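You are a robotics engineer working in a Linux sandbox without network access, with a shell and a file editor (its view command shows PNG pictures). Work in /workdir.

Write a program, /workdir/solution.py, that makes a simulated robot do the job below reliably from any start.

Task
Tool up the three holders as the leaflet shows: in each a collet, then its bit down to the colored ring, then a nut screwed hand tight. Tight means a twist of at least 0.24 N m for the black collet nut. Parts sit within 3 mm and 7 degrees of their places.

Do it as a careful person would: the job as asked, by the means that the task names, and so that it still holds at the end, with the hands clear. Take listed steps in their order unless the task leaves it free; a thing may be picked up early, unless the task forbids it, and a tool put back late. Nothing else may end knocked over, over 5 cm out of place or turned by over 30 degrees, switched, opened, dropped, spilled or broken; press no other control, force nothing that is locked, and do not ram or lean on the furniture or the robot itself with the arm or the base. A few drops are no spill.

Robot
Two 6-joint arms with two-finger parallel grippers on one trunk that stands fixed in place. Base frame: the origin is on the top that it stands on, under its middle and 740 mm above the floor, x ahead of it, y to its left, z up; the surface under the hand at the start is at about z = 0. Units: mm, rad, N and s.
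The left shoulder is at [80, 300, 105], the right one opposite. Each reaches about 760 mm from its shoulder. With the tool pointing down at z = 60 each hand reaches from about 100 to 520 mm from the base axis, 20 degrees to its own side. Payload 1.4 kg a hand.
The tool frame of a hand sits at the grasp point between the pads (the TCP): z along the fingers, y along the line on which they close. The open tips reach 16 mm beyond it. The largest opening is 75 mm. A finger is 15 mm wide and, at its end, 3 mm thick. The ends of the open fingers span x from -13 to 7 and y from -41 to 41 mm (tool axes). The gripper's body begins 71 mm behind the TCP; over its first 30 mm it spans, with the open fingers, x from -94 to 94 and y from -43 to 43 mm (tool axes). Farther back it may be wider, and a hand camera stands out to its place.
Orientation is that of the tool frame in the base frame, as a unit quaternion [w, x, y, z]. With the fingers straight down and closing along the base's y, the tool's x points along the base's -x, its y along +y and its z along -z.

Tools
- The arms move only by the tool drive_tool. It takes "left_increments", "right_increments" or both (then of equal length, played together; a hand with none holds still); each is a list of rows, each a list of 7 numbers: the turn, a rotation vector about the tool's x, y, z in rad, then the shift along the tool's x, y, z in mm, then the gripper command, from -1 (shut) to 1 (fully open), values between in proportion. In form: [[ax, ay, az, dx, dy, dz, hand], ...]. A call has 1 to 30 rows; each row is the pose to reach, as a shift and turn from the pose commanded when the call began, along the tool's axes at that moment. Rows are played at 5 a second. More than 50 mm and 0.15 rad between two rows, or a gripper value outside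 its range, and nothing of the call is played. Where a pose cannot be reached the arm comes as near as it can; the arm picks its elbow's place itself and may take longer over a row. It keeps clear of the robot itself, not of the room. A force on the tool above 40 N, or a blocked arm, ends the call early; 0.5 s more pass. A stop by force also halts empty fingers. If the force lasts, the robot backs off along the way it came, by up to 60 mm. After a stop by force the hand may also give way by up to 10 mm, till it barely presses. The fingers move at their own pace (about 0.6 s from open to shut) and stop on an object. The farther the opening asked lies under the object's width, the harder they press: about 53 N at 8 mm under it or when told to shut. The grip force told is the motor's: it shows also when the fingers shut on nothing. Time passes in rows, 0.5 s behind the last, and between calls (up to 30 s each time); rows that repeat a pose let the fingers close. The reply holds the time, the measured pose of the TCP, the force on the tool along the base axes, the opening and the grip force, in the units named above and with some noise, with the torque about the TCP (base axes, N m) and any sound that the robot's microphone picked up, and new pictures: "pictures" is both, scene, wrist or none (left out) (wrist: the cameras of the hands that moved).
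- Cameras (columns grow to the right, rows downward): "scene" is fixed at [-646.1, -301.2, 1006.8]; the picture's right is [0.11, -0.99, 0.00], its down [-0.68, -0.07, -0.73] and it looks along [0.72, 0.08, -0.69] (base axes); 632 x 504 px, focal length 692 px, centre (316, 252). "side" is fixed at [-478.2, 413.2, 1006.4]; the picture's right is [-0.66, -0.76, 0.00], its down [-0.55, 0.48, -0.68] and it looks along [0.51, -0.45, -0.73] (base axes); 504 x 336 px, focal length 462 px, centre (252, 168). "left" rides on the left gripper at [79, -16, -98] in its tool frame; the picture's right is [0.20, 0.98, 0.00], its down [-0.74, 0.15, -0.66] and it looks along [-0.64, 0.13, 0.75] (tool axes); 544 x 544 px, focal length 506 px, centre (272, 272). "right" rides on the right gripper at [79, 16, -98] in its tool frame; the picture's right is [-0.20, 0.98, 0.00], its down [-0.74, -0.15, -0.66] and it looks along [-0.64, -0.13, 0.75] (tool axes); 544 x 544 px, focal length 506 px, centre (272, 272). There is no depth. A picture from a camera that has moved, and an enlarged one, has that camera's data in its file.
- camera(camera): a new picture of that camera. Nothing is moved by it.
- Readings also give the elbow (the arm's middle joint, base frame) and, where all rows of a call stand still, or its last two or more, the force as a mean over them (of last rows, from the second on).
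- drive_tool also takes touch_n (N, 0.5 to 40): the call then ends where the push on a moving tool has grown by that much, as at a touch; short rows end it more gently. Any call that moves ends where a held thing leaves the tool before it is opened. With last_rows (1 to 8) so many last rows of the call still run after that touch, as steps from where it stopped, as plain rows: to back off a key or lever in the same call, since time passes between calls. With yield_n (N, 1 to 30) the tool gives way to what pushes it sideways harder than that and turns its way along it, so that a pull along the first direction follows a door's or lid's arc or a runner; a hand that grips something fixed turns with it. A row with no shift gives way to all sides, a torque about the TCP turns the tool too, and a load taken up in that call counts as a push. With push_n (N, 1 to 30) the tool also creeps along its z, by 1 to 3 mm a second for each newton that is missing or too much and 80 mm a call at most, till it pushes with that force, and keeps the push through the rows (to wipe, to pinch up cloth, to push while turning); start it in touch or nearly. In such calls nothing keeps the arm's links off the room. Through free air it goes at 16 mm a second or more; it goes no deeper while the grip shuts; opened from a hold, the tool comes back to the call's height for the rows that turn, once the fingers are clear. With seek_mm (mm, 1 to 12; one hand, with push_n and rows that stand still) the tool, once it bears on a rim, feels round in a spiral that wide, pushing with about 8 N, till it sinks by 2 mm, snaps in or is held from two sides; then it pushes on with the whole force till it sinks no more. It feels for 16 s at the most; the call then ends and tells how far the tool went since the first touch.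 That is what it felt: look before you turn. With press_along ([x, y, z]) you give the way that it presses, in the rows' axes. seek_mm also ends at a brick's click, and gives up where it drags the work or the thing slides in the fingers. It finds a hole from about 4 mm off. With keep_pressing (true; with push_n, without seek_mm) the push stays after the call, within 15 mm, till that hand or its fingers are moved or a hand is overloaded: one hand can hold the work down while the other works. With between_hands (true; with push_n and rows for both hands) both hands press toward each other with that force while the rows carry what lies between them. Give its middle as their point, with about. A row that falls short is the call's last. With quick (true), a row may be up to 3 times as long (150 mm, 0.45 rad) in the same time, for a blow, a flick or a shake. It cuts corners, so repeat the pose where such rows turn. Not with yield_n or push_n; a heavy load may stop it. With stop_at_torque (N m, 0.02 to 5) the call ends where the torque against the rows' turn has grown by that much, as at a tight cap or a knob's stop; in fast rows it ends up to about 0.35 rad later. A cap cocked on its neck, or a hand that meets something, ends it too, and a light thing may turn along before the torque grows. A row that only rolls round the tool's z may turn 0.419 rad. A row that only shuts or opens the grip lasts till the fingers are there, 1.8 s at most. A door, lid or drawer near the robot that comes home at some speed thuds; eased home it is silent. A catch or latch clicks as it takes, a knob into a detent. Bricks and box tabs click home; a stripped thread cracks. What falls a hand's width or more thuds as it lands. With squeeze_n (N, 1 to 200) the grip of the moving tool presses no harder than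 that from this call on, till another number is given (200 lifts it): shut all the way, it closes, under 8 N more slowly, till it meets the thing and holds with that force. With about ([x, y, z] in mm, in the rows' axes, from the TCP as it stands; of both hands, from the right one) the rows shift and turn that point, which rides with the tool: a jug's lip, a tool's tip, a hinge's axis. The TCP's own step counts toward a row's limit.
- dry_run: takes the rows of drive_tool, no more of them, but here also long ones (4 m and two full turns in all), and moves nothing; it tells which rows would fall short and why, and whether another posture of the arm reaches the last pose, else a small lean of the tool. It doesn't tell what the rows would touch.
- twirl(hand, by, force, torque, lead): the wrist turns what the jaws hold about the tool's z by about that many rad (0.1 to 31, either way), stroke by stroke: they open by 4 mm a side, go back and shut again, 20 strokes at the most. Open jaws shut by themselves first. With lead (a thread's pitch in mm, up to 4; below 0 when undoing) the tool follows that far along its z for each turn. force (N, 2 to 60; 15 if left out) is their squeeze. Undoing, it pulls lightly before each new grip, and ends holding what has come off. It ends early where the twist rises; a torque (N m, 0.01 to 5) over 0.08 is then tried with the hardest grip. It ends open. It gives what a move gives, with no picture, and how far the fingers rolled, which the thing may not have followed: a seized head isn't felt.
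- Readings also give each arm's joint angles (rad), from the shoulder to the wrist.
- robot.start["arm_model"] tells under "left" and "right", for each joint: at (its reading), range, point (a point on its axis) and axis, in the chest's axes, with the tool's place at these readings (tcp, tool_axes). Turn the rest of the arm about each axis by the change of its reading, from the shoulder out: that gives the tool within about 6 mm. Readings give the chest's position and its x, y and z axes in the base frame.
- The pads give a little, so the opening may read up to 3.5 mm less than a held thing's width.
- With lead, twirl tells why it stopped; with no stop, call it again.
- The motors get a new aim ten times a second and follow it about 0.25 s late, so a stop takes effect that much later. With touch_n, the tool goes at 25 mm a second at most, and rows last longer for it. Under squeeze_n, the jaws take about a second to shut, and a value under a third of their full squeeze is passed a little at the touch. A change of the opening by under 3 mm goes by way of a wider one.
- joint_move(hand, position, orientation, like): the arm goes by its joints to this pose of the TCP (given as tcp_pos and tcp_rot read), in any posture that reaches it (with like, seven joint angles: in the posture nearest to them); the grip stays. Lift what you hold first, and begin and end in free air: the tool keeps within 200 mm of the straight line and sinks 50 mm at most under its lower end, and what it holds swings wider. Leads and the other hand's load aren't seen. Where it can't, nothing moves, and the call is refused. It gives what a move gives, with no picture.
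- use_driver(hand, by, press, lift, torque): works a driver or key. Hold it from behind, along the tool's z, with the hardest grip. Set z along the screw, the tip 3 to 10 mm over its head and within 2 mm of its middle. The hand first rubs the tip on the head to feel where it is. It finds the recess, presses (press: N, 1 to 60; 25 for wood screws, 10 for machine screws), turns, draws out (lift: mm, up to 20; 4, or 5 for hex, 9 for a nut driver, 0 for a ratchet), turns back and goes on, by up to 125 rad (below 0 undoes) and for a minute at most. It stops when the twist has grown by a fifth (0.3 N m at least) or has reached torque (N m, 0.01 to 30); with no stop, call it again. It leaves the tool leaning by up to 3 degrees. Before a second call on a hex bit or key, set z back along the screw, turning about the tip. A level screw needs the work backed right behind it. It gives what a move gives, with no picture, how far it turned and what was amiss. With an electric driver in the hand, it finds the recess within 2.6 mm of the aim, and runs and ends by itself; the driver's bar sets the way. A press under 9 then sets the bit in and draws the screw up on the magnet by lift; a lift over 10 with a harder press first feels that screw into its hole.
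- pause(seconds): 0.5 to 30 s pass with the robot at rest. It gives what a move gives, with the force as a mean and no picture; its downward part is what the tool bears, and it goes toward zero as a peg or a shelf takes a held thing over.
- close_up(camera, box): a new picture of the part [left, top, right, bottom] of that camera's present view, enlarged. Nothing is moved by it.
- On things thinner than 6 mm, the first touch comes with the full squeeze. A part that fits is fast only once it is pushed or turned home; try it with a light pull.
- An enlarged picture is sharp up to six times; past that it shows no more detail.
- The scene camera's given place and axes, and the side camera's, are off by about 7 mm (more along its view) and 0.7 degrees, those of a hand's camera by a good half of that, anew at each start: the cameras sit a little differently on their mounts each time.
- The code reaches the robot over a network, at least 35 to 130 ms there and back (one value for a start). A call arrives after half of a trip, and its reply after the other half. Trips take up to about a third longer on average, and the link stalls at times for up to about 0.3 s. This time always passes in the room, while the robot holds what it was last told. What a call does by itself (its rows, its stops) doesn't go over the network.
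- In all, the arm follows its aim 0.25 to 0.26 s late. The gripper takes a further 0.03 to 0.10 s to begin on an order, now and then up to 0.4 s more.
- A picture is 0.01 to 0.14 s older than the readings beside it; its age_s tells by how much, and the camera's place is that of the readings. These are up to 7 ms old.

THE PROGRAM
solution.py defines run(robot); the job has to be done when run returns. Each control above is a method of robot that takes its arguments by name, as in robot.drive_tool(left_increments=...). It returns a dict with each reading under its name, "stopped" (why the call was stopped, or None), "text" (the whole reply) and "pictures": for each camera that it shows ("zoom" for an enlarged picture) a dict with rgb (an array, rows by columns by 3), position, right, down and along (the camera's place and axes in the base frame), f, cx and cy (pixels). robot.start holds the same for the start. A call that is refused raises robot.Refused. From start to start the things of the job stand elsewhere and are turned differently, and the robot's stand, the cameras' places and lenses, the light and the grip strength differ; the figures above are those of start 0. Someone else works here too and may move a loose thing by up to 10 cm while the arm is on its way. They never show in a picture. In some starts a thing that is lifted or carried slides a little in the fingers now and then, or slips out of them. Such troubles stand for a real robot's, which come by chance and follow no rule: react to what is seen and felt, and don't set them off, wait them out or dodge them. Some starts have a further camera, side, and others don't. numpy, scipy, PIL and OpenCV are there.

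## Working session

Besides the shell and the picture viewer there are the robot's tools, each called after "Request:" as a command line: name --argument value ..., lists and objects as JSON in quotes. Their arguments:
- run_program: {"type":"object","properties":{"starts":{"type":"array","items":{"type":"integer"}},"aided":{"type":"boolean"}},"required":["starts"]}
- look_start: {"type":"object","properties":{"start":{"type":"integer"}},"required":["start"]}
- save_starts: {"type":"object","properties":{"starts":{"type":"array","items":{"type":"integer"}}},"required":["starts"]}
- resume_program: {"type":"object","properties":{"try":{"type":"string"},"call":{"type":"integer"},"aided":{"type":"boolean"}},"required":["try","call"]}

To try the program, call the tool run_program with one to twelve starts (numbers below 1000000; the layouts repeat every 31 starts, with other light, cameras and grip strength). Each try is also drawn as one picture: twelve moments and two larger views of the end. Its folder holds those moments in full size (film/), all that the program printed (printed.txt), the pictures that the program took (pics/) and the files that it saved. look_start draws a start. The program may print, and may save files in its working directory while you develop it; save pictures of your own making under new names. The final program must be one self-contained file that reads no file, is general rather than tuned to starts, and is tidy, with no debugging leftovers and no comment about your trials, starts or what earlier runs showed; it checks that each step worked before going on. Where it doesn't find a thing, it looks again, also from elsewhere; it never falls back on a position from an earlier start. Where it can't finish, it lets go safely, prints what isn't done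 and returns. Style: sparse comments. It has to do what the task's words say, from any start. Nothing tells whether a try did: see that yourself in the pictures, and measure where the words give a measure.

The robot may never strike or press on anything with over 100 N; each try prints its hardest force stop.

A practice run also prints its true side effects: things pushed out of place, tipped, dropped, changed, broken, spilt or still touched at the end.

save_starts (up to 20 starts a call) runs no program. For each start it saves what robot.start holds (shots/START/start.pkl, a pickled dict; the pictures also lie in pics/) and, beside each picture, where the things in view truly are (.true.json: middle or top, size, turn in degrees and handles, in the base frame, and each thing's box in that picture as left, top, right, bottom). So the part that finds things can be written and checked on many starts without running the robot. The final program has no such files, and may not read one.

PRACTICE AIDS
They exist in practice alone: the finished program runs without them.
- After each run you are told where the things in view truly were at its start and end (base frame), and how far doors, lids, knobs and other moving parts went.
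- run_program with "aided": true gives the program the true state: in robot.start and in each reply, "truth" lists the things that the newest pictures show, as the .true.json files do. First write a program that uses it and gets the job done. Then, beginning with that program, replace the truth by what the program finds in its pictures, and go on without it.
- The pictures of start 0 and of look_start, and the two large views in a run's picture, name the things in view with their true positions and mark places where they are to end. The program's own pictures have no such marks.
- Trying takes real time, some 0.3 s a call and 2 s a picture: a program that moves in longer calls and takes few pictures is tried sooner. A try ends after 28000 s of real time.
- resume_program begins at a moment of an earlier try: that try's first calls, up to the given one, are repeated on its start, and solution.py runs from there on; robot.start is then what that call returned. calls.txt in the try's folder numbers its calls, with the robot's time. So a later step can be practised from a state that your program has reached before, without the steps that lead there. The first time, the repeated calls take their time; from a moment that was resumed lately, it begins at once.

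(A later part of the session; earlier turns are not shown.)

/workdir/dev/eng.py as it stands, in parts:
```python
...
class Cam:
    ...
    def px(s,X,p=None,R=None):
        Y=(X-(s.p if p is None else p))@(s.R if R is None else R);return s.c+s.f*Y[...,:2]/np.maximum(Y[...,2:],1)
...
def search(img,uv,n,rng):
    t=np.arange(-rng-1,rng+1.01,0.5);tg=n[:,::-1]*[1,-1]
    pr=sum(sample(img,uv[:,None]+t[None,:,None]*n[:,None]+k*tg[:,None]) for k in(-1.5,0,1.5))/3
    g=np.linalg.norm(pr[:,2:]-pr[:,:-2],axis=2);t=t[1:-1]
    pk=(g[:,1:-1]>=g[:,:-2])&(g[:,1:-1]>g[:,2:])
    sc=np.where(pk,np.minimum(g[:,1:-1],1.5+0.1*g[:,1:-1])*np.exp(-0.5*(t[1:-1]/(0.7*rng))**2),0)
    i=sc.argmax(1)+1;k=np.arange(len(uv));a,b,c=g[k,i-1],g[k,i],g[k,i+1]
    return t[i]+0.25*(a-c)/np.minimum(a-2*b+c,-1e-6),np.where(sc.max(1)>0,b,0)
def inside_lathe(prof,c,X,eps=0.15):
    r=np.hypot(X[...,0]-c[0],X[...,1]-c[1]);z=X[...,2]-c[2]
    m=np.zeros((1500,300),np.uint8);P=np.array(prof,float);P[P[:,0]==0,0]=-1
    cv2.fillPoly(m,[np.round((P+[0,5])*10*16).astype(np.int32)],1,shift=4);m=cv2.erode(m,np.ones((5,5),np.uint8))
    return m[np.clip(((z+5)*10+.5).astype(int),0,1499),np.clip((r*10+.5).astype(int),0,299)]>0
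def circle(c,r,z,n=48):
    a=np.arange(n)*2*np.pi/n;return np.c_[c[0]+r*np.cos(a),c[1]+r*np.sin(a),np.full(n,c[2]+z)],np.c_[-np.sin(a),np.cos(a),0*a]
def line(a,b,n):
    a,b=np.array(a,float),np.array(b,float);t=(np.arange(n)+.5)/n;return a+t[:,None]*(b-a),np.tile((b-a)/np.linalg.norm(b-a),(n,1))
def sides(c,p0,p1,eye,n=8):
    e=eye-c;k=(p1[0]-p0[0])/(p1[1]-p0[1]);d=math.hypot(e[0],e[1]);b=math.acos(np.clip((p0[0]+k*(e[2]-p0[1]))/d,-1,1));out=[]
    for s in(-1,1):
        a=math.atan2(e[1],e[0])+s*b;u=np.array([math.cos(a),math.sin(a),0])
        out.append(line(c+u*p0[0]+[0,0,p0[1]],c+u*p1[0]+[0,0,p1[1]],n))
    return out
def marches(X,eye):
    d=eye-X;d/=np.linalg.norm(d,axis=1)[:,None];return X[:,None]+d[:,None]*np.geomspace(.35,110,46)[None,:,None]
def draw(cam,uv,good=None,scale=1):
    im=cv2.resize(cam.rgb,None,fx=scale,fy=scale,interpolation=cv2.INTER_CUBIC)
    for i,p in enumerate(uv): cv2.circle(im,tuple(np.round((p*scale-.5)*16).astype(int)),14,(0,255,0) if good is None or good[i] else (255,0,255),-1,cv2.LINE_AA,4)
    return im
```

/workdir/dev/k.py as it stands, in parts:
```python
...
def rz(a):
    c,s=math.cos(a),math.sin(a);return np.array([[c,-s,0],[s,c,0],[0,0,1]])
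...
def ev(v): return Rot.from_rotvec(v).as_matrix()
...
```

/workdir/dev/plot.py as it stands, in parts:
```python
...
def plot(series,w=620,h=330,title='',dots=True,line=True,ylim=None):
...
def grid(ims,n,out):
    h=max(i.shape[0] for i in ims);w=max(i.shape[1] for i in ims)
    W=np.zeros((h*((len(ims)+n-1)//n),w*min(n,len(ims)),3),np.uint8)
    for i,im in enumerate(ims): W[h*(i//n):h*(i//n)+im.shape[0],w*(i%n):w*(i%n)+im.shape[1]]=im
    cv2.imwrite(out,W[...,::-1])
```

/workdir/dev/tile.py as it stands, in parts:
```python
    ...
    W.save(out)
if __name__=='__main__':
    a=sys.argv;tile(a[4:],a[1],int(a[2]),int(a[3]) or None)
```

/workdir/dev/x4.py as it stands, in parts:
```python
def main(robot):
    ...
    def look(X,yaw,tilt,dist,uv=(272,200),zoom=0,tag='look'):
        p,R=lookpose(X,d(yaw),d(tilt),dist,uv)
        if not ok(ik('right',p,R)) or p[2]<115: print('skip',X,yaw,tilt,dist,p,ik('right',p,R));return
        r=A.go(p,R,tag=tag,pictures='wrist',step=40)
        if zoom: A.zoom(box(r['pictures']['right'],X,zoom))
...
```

```bash
cd /workdir; cat > dev/ba.py <<'E'
from eng import *
import json
G=dict(sp=83.,hz=79.,rm=10.3,rt=12.3,zb=65.,rb=15.,zf=45.,rf=23.,zg1=42.,zg0=33.,H=30.,L=123.,Wa=38.,Wb=38.,
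  sL=75.,sW=13.,sH=24.,rr=6.,zr=33.,sx=63.5,rs=4.5,
  dz=64.,dz0=40.,dr=6.,bz=62.,br=4.,
  c0=7.5,c1=10.2,cz1=22.,cg=8.5,cz2=25.,ct=10.,cz3=30.,cH=31.,cr=9.2,ck=4.2,cb=3.2,czb=30.,
  nR=17.,nz=18.,nr=15.,nH=21.,nh=7.,
  rx=412.,ry=-222.,ra=-45.,sx0=261.6,sy0=7.1,sa=-45.,c1x=414.,c1y=-106.,c2x=380.,c2y=10.,n1x=422.,n1y=-361.)
def holder(g):
    return [(0,g['H']),(g['rf'],g['H']),(g['rf'],g['zg0']),(g['rf']-3,(g['zg0']+g['zg1'])/2),(g['rf'],g['zg1']),(g['rf'],g['zf']),(g['rb'],g['zf']),(g['rb'],g['zb']),(g['rt'],g['zb']),(g['rt'],g['hz']),(g['rm'],g['hz']),(7,g['hz']-22),(0,g['hz']-22)]
def bodies(g):
    B=[]
    def lathe(c,prof,circ,sid): return dict(c=np.array(c,float),prof=prof,circ=circ,sid=sid)
    Rr=rz(math.radians(g['ra']));o=np.array([g['rx'],g['ry'],0])
    for k in(-1,0,1): B.append(lathe(o+Rr@[k*g['sp'],0,0],holder(g),[2,4,5,6,7,8,10],[6,8]))
    B.append(dict(o=o,R=Rr,lo=np.array([-g['L'],-g['Wa'],0]),hi=np.array([g['L'],g['Wb'],g['H']])))
    Rs=rz(math.radians(g['sa']));o=np.array([g['sx0'],g['sy0'],0])
    B.append(dict(o=o,R=Rs,lo=np.array([-g['sL'],-g['sW'],0]),hi=np.array([g['sL'],g['sW'],g['sH']])))
    ring=[(0,g['sH']),(g['rr'],g['sH']),(g['rr'],g['zr'])]
    B.append(lathe(o,ring+[(3,g['zr']),(3,68),(0,70)],[1,2],[1,3]))
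    B.append(lathe(o+Rs@[50,0,0],ring+[(3,g['zr']),(3,g['dz0']),(g['dr'],g['dz0']),(g['dr'],g['dz']),(0,g['dz'])],[1,2,5,6],[1,5]))
    B.append(lathe(o+Rs@[-50,0,0],ring+[(1.8,g['zr']),(1.8,58),(4,61),(4,63),(0,66)],[1,2],[1]))
    for s in(-1,1): B.append(lathe(o+Rs@[s*g['sx'],0,0],[(0,20),(g['rs'],20),(g['rs'],g['sH']+.1),(0,g['sH']+.1)],[2],[]))
    col=[(0,0),(g['c0'],0),(g['c1'],g['cz1']),(g['cg'],g['cz1']+.01),(g['cg'],g['cz2']),(g['ct'],g['cz2']),(g['ct'],g['cz3']),(g['cr'],g['cH']),(g['ck'],g['cH']),(g['cb'],g['czb']),(g['cb'],1),(0,1)]
    for k in'12': B.append(lathe([g[f'c{k}x'],g[f'c{k}y'],0],col,[1,2,5,6,7,8,9],[1,5]))
    B.append(lathe([g['n1x'],g['n1y'],0],[(0,0),(g['nR'],0),(g['nR'],g['nz']),(g['nr'],g['nH']),(g['nh'],g['nH']),(g['nh'],1),(0,1)],[1,2,3,4],[1]))
    return B
def edges(B,eye):
    E=[]
    for b in B:
        if 'prof' in b:
            for i in b['circ']: E.append(circle(b['c'],*b['prof'][i],n=40))
            for i in b['sid']: E+=sides(b['c'],b['prof'][i],b['prof'][i+1],eye,5)
        else:
            (x0,y0,z0),(x1,y1,z1)=b['lo'],b['hi'];f=lambda *p:b['o']+b['R']@np.array(p)
            for z in(z0,z1):
                for y in(y0,y1): E.append(line(f(x0+5,y,z),f(x1-5,y,z),40))
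                for x in(x0,x1): E.append(line(f(x,y0+4,z),f(x,y1-4,z),12))
    return np.vstack([e[0] for e in E]),np.vstack([e[1] for e in E])
def visible(B,X,eye):
    M=marches(X,eye);hid=np.zeros(len(X),bool)
    for b in B:
        if 'prof' in b: hid|=inside_lathe(b['prof'],b['c'],M).any(1)
        else:
            Y=(M-b['o'])@b['R'];hid|=((Y>b['lo']+.15)&(Y<b['hi']-.15)).all(2).any(1)
    return ~hid
FM=np.zeros((544,544),np.uint8)
cv2.fillPoly(FM,[np.array([(110,227),(137,258),(158,544),(0,544),(0,360),(55,303)]),np.array([(410,173),(400,210),(415,305),(472,530),(544,544),(544,290),(475,237)]),np.array([(0,525),(544,525),(544,544),(0,544)])],1)
def free(C,uv):
    h,w=C.rgb.shape[:2];u=np.clip(((uv-C.c)*505.9/C.f+272).astype(int),0,543)
    return (uv>4).all(1)&(uv<[w-4,h-4]).all(1)&(FM[u[:,1],u[:,0]]==0)
def pose(C,x): return C.p+x[:3],ev(x[3:]/200)@C.R
def match(C,x,B,rng):
    p,R=pose(C,x);X,T=edges(B,p);uv=C.px(X,p,R);i=np.where(free(C,uv)&((X-p)@R[:,2]>40))[0];i=i[visible(B,X[i],p)]
    t=C.px(X[i]+.05*T[i],p,R)-uv[i];n=t[:,::-1]*[1,-1];n/=np.linalg.norm(n,axis=1)[:,None]
    d,s=search(C.img,uv[i],n,rng);return i,uv[i],n,d,s
def coarse(C,B):
    gx,gy=cv2.Sobel(C.img,-1,1,0)/8,cv2.Sobel(C.img,-1,0,1)/8
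    ori_=[cv2.GaussianBlur(np.minimum(np.linalg.norm(gx*math.cos(a)+gy*math.sin(a),axis=2),1.),(0,0),2)-0.6*cv2.GaussianBlur(np.minimum(np.linalg.norm(gy*math.cos(a)-gx*math.sin(a),axis=2),1.),(0,0),2) for a in np.arange(8)*np.pi/8]
    O=np.pad(np.array(ori_),((0,0),(70,70),(70,70)));i,uv,n,_,_=match(C,np.zeros(6),B,2);k=np.round(np.arctan2(n[:,1],n[:,0])/np.pi*8).astype(int)%8
    best=(-1e9,)
    for ro in np.radians([-4,-2,0,2,4]):
        u=((uv-272)@rz(ro)[:2,:2].T+272).astype(int)
        S=sum(O[a,max(v,0)+20:max(v,0)+121,max(w,0)+20:max(w,0)+121] for a,(w,v) in zip(k,np.clip(u,0,543)))
        j=np.unravel_index(S.argmax(),S.shape);best=max(best,(S.max(),ro,j[1]-50,j[0]-50))
    _,ro,du,dv=best;return np.r_[0,0,0,200*C.R@np.array([dv/C.f,-du/C.f,-ro])]
def views(run):
    V=[]
    for l in pickle.load(open(f'/workdir/runs/{run}/log.pkl','rb')):
        P=l['r'].get('pictures',{})
        if l['tag']=='look': V.append(dict(C=[Cam(P['right'])],r=l['r'],l=l))
        elif l['tag']=='finger': break
        elif 'zoom' in P: V[-1]['C'].append(Cam(P['zoom']))
    return V
def adjust(V,g,names,rngs,prior=None):
    for rng in rngs:
        B=bodies(g);M=[[match(C,v['x'],B,rng*(1 if j==0 else 1.5)) for j,C in enumerate(v['C'])] for v in V]
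        def res(g,k,x):
            B=bodies(g) if isinstance(g,dict) else g;out=[]
            for C,(i,uv,n,d,s) in zip(V[k]['C'],M[k]):
                p,R=pose(C,x);X,_=edges(B,p);out.append((((C.px(X[i],p,R)-uv)*n).sum(1)-d)*np.clip(s/1.0,0,1))
            return np.concatenate(out)
        n=len(names);N=n+6*len(V);H=np.zeros((N,N));b=np.zeros(N);Bs=[bodies({**g,a:g[a]+.01}) for a in names];tot=[]
        for k,v in enumerate(V):
            r=res(B,k,v['x']);J=np.array([res(Bi,k,v['x'])-r for Bi in Bs]+[res(B,k,v['x']+.01*e)-r for e in np.eye(6)]).T/.01
            w=1/(1+(r/max(.5,rng/5))**2)**2;ix=np.r_[0:n,n+6*k:n+6*k+6];H[np.ix_(ix,ix)]+=J.T@(J*w[:,None]);b[ix]-=J.T@(w*r);tot.append(np.median(abs(r)))
            H[ix[n:],ix[n:]]+=0.02;b[ix[n:]]-=0.02*v['x']
        H[range(n),range(n)]+=2
        dx=np.linalg.solve(H,b)
        for a,d in zip(names,dx): g[a]+=d
        for k,v in enumerate(V): v['x']=v['x']+dx[n+6*k:n+6*k+6]
        print(rng,np.array(tot).round(2))
def show(V,g,ks,out,j=0,n=4):
    import plot;ims=[]
    for k in ks:
        C=V[k]['C'][min(j,len(V[k]['C'])-1)];i,uv,nn,d,s=match(C,V[k]['x'],bodies(g),3);im=draw(C,uv,(abs(d)<1)&(s>.4));cv2.putText(im,str(k),(5,15),0,.6,(255,255,0));ims.append(im)
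    plot.grid(ims,n,out)
if __name__=='__main__':
    V=views('009_start1');g=dict(G)
    for v in V: v['x']=coarse(v['C'][0],bodies(g))
    Z=[v['C'] for v in V]
    for v in V: v['C']=v['C'][:1]
    adjust(V,g,[],[12,10,8])
    adjust(V,g,['sp','hz','L','Wa','Wb','rx','ry','ra','sL','sW','zf','zb','sx'],[10,8,8,6,6,4])
    print({k:round(v,2) for k,v in g.items() if v!=G[k]})
    pickle.dump((g,[v['x'] for v in V]),open('/tmp/ba.pkl','wb'))
    show(V,g,[0,1,3,4,5,6,8,10,12,13,15,17],'/workdir/v/a.png')
E
cd dev; time python3 ba.py
```

```text
12 [2.58 2.1  2.9  2.03 2.52 2.02 2.68 1.83 2.55 1.83 2.87 1.68 3.04 2.44 2.62 2.15 3.17 3.16 3.08]
10 [1.85 1.69 2.39 1.66 2.05 1.76 1.56 1.3  1.99 1.44 1.56 1.47 2.04 1.57 1.86 1.78 2.91 2.34 2.22]
8 [1.35 1.27 1.95 1.43 1.55 1.56 1.11 1.06 1.71 1.15 1.16 1.25 1.58 1.18 1.27 1.35 2.46 1.61 1.38]
10 [1.56 1.66 2.4  1.48 1.89 1.66 1.54 1.24 1.65 1.09 1.47 1.41 1.7  1.36 1.25 1.47 2.55 2.2  2.06]
8 [1.16 1.12 1.95 1.12 1.47 1.42 0.9  1.   1.15 0.83 1.06 1.18 1.35 1.12 1.1  1.12 1.74 1.55 1.14]
8 [1.15 0.97 1.7  0.92 1.42 1.36 0.79 0.96 1.   0.71 0.97 1.08 1.32 1.08 0.9  1.18 1.73 1.64 1.13]
6 [0.86 0.69 1.04 0.66 0.98 1.08 0.5  0.64 0.77 0.48 0.63 0.89 1.   0.87 0.87 0.92 1.22 1.2  0.76]
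6 [0.88 0.71 1.02 0.62 0.96 1.11 0.51 0.63 0.77 0.47 0.57 0.92 0.97 0.88 0.87 0.85 1.19 1.2  0.74]
4 [0.54 0.49 0.69 0.49 0.65 0.71 0.38 0.45 0.57 0.37 0.4  0.64 0.62 0.5  0.51 0.56 0.84 0.77 0.51]
{'sp': np.float64(83.49), 'hz': np.float64(78.13), 'zb': np.float64(64.49), 'zf': np.float64(46.1), 'L': np.float64(122.97), 'Wa': np.float64(39.22), 'Wb': np.float64(38.93), 'sL': np.float64(73.95), 'sW': np.float64(14.02), 'sx': np.float64(62.91), 'rx': np.float64(412.48), 'ry': np.float64(-221.21), 'ra': np.float64(-45.51)}
real	0m13.145s
user	0m12.967s
sys	0m0.320s
```

View /workdir/v/a.png

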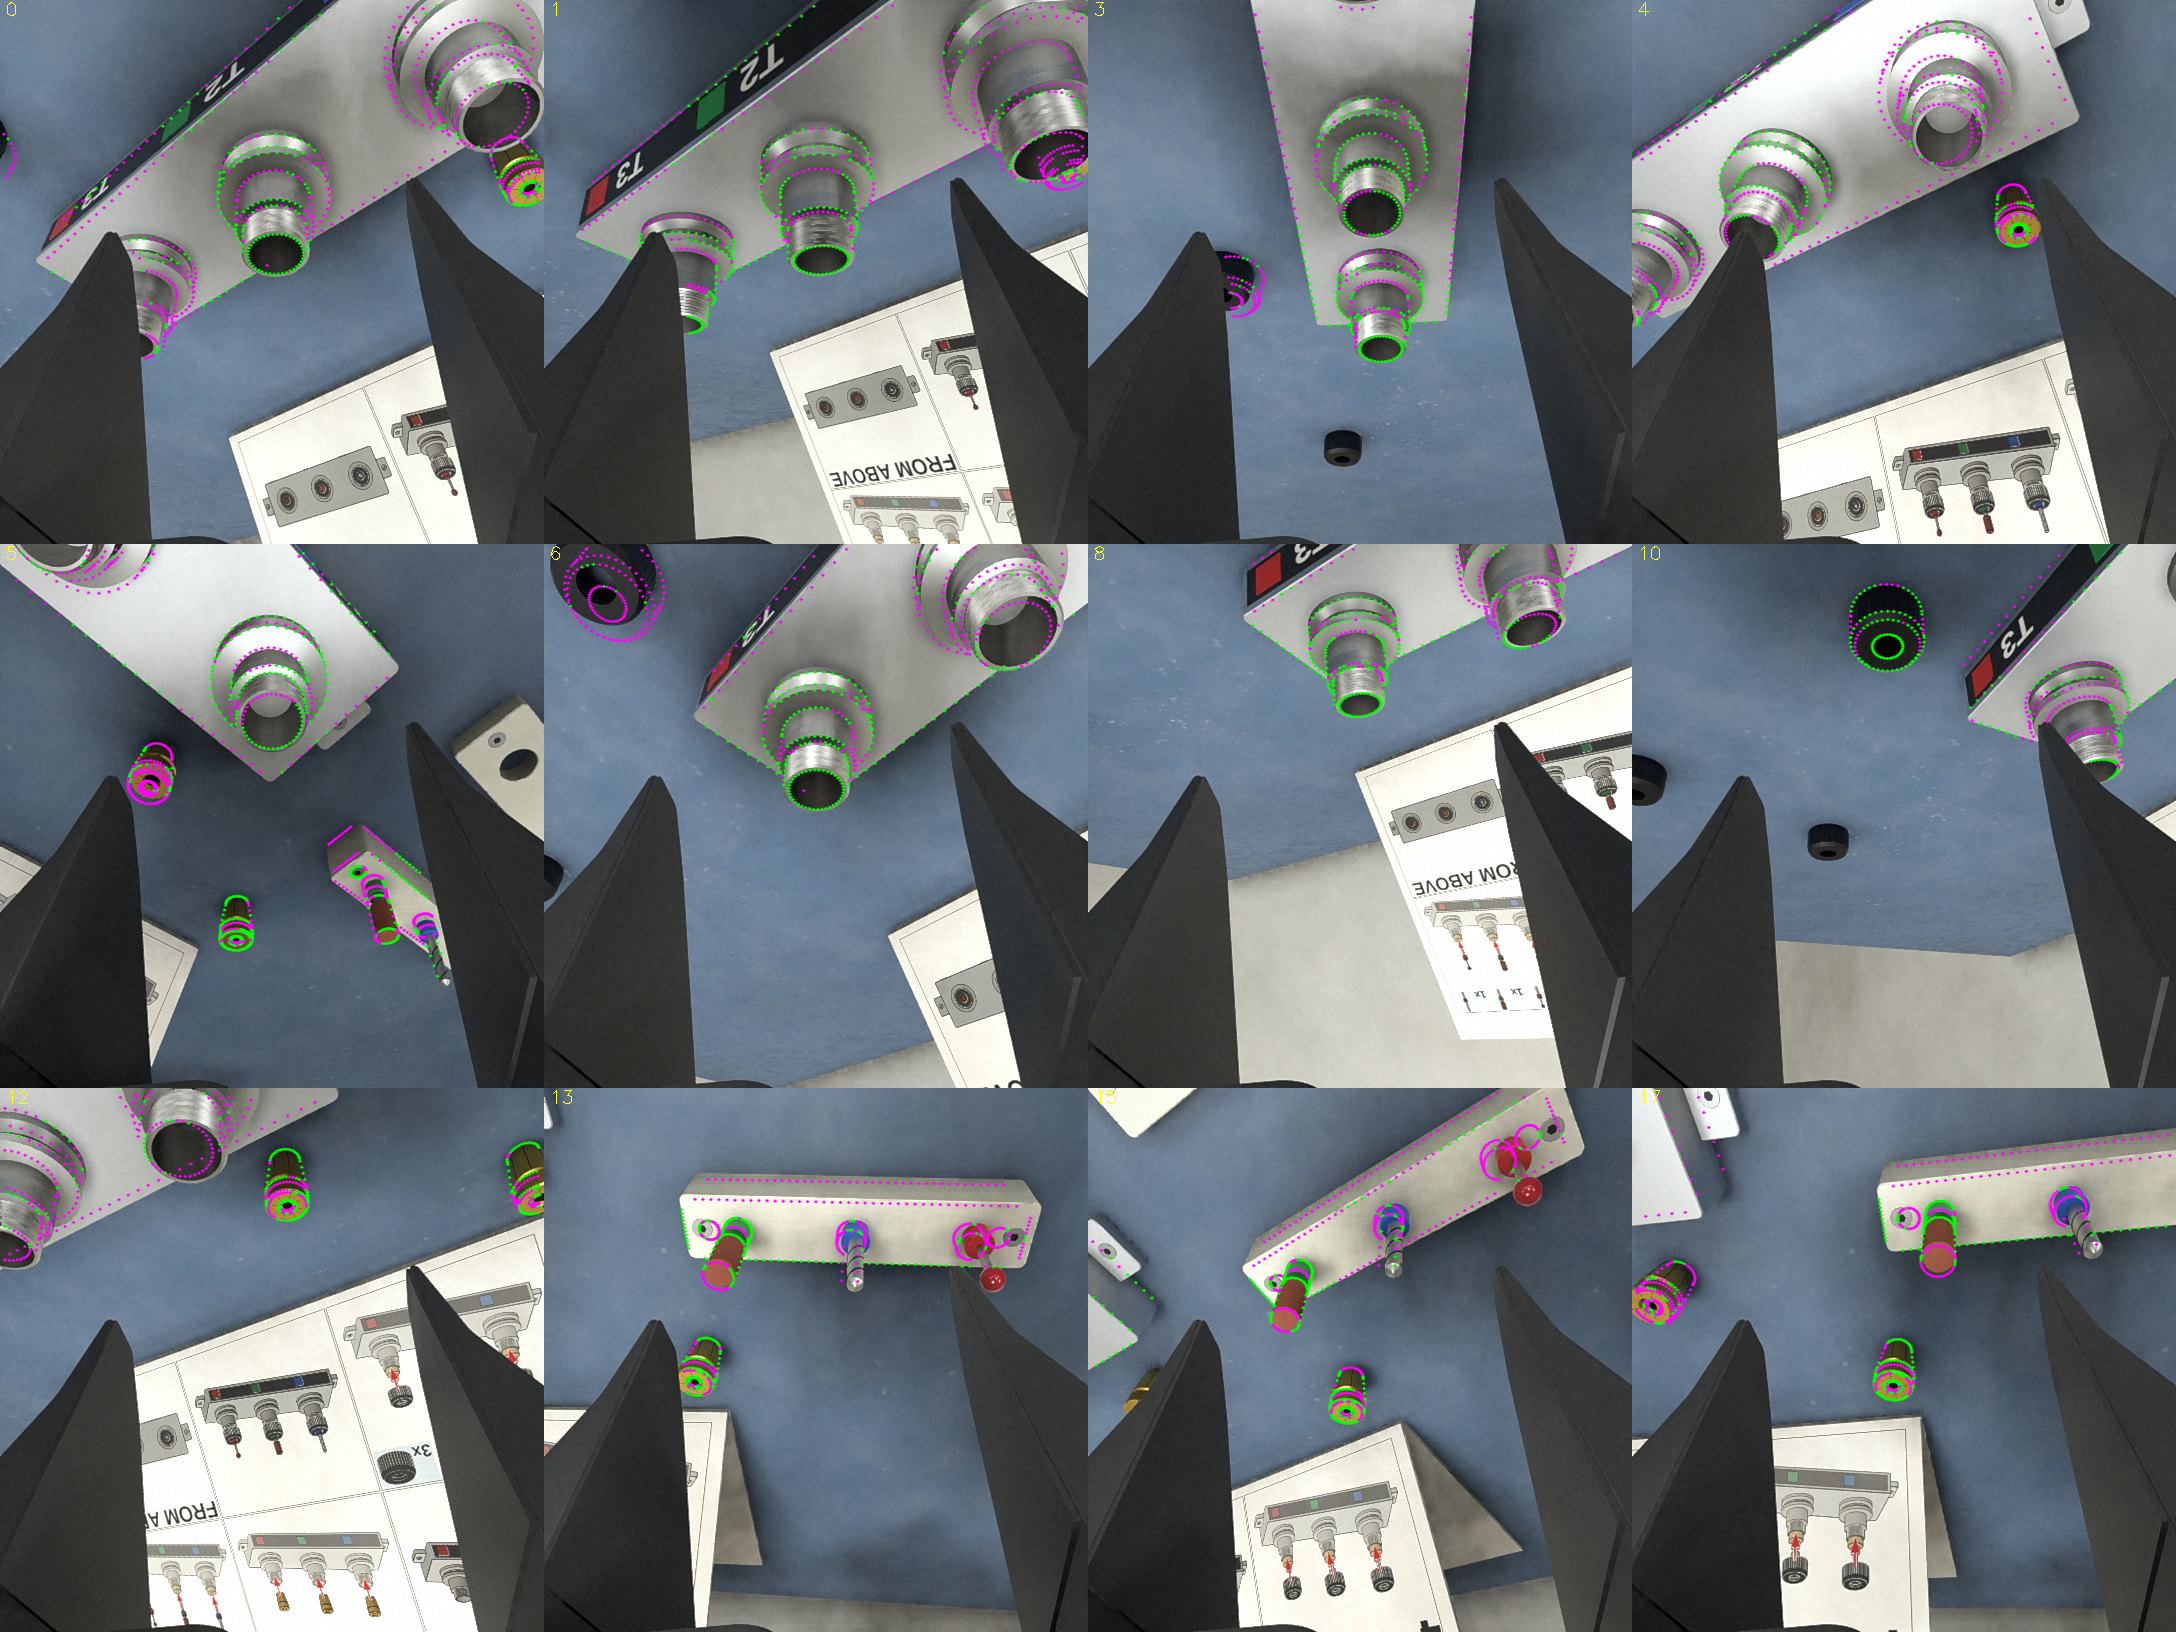

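```bash
cd /workdir/dev; python3 - <<'E'
s=open('ba.py').read()
s=s.replace("""    for ro in np.radians([-4,-2,0,2,4]):
        u=((uv-272)@rz(ro)[:2,:2].T+272).astype(int)""","""    for ro,sc in [(a,b) for a in np.radians([-3,-1.5,0,1.5,3]) for b in (.97,1,1.02,1.04,1.06,1.08,1.11)]:
        u=((uv-272)*sc@rz(ro)[:2,:2].T+272).astype(int)""")
s=s.replace("best=max(best,(S.max(),ro,j[1]-50,j[0]-50))","best=max(best,(S.max(),ro,j[1]-50,j[0]-50,sc))")
s=s.replace("_,ro,du,dv=best;return np.r_[0,0,0,200*C.R","_,ro,du,dv,sc=best;print(np.round(best,2));return np.r_[C.R[:,2]*220*(1-1/sc),200*C.R")
s=s.replace("H[ix[n:],ix[n:]]+=0.02;b[ix[n:]]-=0.02*v['x']","H[ix[n:],ix[n:]]+=0.01").replace("H[range(n),range(n)]+=2","H[range(n),range(n)]+=.3")
s=s.replace("[12,10,8])","[10,10,8,8,8])").replace("[10,8,8,6,6,4])","[8,8,8,8,8,6,6,6,6,4,4,4])").replace("'zb','sx']","'zb','sx','H','sH','rm','rf','rb','rt','zr','dz','dr']").replace("round(v,2)","round(float(v),2)")
open('ba.py','w').write(s)
E
time python3 ba.py
```

```text
[237.21   0.05   3.    26.     1.02]
[194.68   0.05   4.    29.     1.02]
[233.76   0.03 -21.    24.     1.02]
[163.18   0.05  14.     7.     1.02]
[252.2    0.03  10.    12.     1.  ]
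[366.51   0.03  -9.    25.     1.02]
[142.69   0.05  -6.    27.     1.  ]
[121.2    0.05  17.     9.     1.02]
[119.5    0.05 -17.    33.     1.  ]
[ 92.86   0.05 -16.    16.     1.02]
[122.31   0.05 -15.    30.     1.04]
[172.35   0.05   7.    16.     1.02]
[207.86   0.05   4.    22.     1.  ]
[216.81   0.05  21.    16.     1.04]
[250.78   0.05  20.    29.     1.02]
[240.22   0.05  13.     3.     1.04]
[267.79   0.05  13.    34.     1.02]
[257.93   0.05  13.    15.     1.04]
[158.15   0.05  25.    18.     1.04]
10 [2.04 1.91 2.51 1.72 1.9  1.47 1.71 1.43 2.34 1.21 2.37 1.83 2.69 2.29 2.6  1.87 2.06 2.58 2.59]
10 [1.98 1.87 2.35 1.49 1.9  1.42 1.6  1.2  1.84 0.88 1.34 1.61 2.59 2.23 2.23 1.76 1.94 2.28 2.52]
8 [1.59 1.45 1.81 1.21 1.43 1.21 1.18 0.91 1.26 0.85 0.62 1.06 1.93 1.94 1.75 1.25 1.67 1.71 1.73]
8 [1.53 1.45 1.76 1.17 1.4  1.18 1.16 0.87 1.23 0.83 0.59 1.06 1.84 1.74 1.71 1.28 1.61 1.44 1.61]
8 [1.5  1.4  1.68 1.07 1.39 1.14 1.17 0.88 1.21 0.86 0.59 1.07 1.71 1.62 1.68 1.33 1.55 1.21 1.59]
8 [1.34 1.37 1.71 1.05 1.41 1.09 1.15 0.83 1.2  0.83 0.57 1.06 1.62 1.5  1.63 1.24 1.33 1.07 1.46]
8 [1.12 1.14 1.47 0.84 1.42 1.   0.93 0.79 1.11 0.83 0.57 1.13 1.56 1.31 1.48 1.24 0.96 0.95 1.52]
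8 [0.92 1.01 1.42 0.7  1.35 0.94 0.79 0.72 0.97 0.83 0.59 1.23 1.48 1.09 1.3  1.17 0.82 0.79 1.85]
8 [0.79 0.87 1.19 0.58 1.28 0.85 0.68 0.74 0.9  0.87 0.51 1.31 1.39 0.82 1.15 1.04 0.71 0.69 1.81]
8 [0.72 0.83 1.06 0.6  1.26 0.79 0.64 0.79 0.94 0.95 0.54 1.34 1.37 0.69 1.03 0.91 0.61 0.56 1.68]
6 [0.57 0.64 0.78 0.47 0.95 0.69 0.55 0.59 0.9  0.62 0.49 1.03 1.06 0.56 0.92 0.73 0.48 0.53 1.17]
6 [0.54 0.64 0.72 0.47 0.96 0.69 0.54 0.6  0.78 0.6  0.5  1.05 1.02 0.53 0.91 0.63 0.45 0.53 1.21]
6 [0.49 0.6  0.67 0.43 0.95 0.69 0.5  0.55 0.65 0.56 0.48 1.11 1.01 0.5  0.89 0.57 0.45 0.53 1.19]
6 [0.47 0.55 0.62 0.45 0.96 0.71 0.43 0.55 0.58 0.58 0.53 1.09 0.98 0.49 0.91 0.53 0.42 0.52 1.15]
4 [0.36 0.48 0.44 0.38 0.6  0.54 0.34 0.37 0.45 0.48 0.41 0.73 0.58 0.42 0.79 0.45 0.39 0.43 0.69]
4 [0.35 0.43 0.42 0.39 0.59 0.55 0.32 0.36 0.44 0.44 0.42 0.73 0.58 0.4  0.8  0.43 0.36 0.42 0.71]
4 [0.33 0.38 0.38 0.36 0.59 0.54 0.29 0.36 0.4  0.43 0.41 0.71 0.58 0.39 0.79 0.41 0.34 0.4  0.67]
{'sp': 84.53, 'hz': 77.07, 'rm': 10.39, 'rt': 11.67, 'zb': 63.18, 'rb': 14.86, 'zf': 45.71, 'rf': 23.16, 'H': 27.22, 'L': 125.2, 'Wa': 39.35, 'Wb': 40.49, 'sL': 73.7, 'sW': 14.67, 'sH': 24.95, 'zr': 33.86, 'sx': 62.57, 'dz': 62.26, 'dr': 5.91, 'rx': 413.95, 'ry': -220.45, 'ra': -45.12}
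real	0m26.056s
user	0m25.933s
sys	0m0.300s
```

View /workdir/v/a.png

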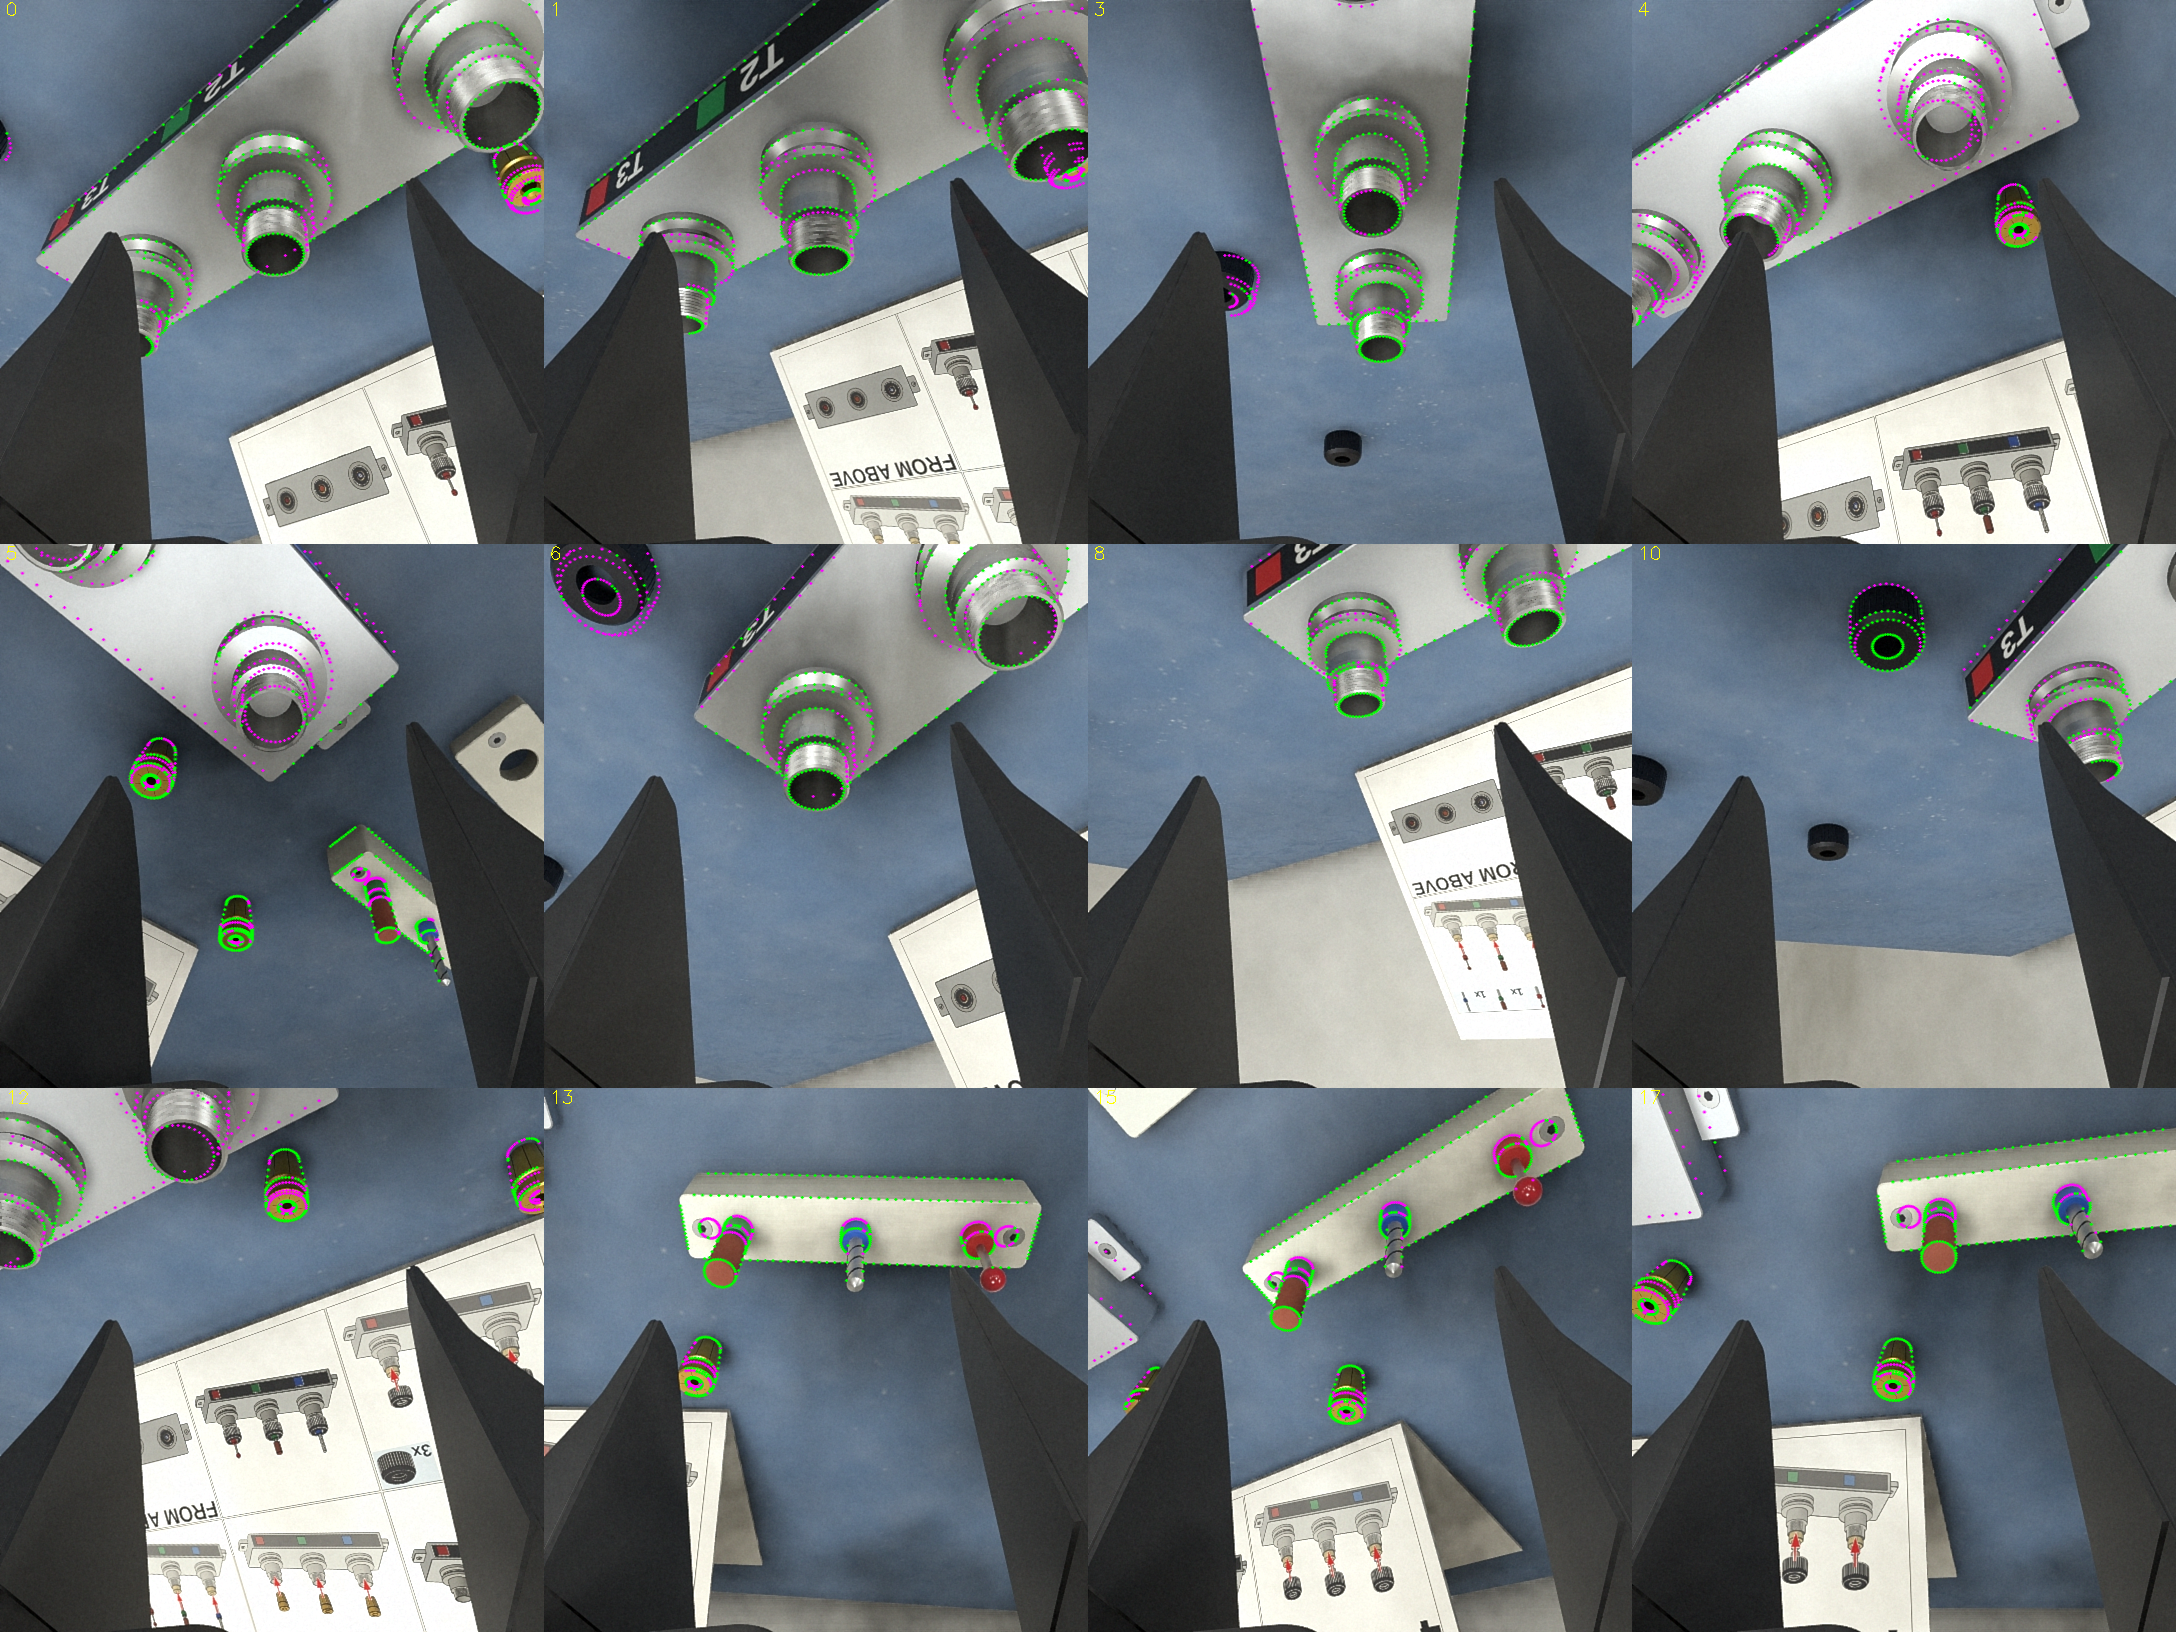

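```bash
cd /workdir/dev; cat > ba2.py <<'E'
from ba import *
import ba
V=views('009_start1');g=dict(G);g.update(sp=85,L=125,Wa=40,Wb=40,H=27,hz=77,rt=12,zb=63,zf=45.5,zg1=42.5,zg0=33,sL=75,sW=15,sH=26,zr=35,sx=66,rx=414,ry=-220.5)
for v in V: v['x']=coarse(v['C'][0],bodies(g))
Z=[v['C'] for v in V]
for v in V: v['C']=v['C'][:1]
adjust(V,g,[],[14,14,12,12,10,10,8,8])
N=['sp','hz','L','Wa','Wb','rx','ry','sL','sW','zf','zb','sx','H','sH','rm','rf','rb','rt','zr','dz','dr','zg0']
adjust(V,g,N,[8,8,8,8,8,6,6,6,6,4,4,4])
for v,z in zip(V,Z): v['C']=z
N=[k for k in G if k not in('bz','br','sx0','sy0','sa','zg1','cg','cH','nH')]
adjust(V,g,N,[6,6,5,5,4,4,4,3,3,3])
print({k:round(float(v),2) for k,v in g.items()})
pickle.dump((g,[v['x'] for v in V]),open('/tmp/ba.pkl','wb'))
show(V,g,[0,4,8,10,11,17],'/workdir/v/a.png',1,3)
E
sed -i 's/np.radians(\[-3,-1.5,0,1.5,3\])/np.radians([0,1,2,3,4,5])/; s/print(np.round(best,2));//' ba.py; time python3 ba2.py | tail -4
```

```text
3 [0.24 0.33 0.28 0.33 0.53 0.45 0.27 0.33 0.3  0.32 0.34 0.5  0.49 0.23 0.27 0.3  0.21 0.22 0.23]
3 [0.23 0.32 0.26 0.31 0.52 0.44 0.27 0.32 0.28 0.29 0.34 0.51 0.49 0.23 0.27 0.3  0.2  0.22 0.22]
3 [0.22 0.3  0.25 0.3  0.53 0.44 0.25 0.31 0.28 0.26 0.34 0.53 0.49 0.23 0.27 0.29 0.2  0.21 0.21]
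{'sp': 85.62, 'hz': 74.72, 'rm': 10.62, 'rt': 11.79, 'zb': 60.61, 'rb': 15.04, 'zf': 42.7, 'rf': 23.17, 'zg1': 42.5, 'zg0': 30.42, 'H': 26.1, 'L': 125.75, 'Wa': 40.52, 'Wb': 40.06, 'sL': 73.68, 'sW': 14.64, 'sH': 24.94, 'rr': 5.86, 'zr': 34.27, 'sx': 65.68, 'rs': 4.47, 'dz': 62.43, 'dz0': 42.0, 'dr': 5.98, 'bz': 62.0, 'br': 4.0, 'c0': 7.34, 'c1': 10.1, 'cz1': 22.4, 'cg': 8.5, 'cz2': 24.65, 'ct': 10.11, 'cz3': 29.6, 'cH': 31.0, 'cr': 9.5, 'ck': 4.12, 'cb': 2.99, 'czb': 29.1, 'nR': 16.94, 'nz': 17.96, 'nr': 15.02, 'nH': 21.0, 'nh': 7.2, 'rx': 416.9, 'ry': -219.32, 'ra': -45.08, 'sx0': 261.6, 'sy0': 7.1, 'sa': -45.0, 'c1x': 413.93, 'c1y': -106.15, 'c2x': 379.88, 'c2y': 10.34, 'n1x': 420.23, 'n1y': -359.87}
real	1m11.205s
user	1m30.490s
sys	0m0.302s
```

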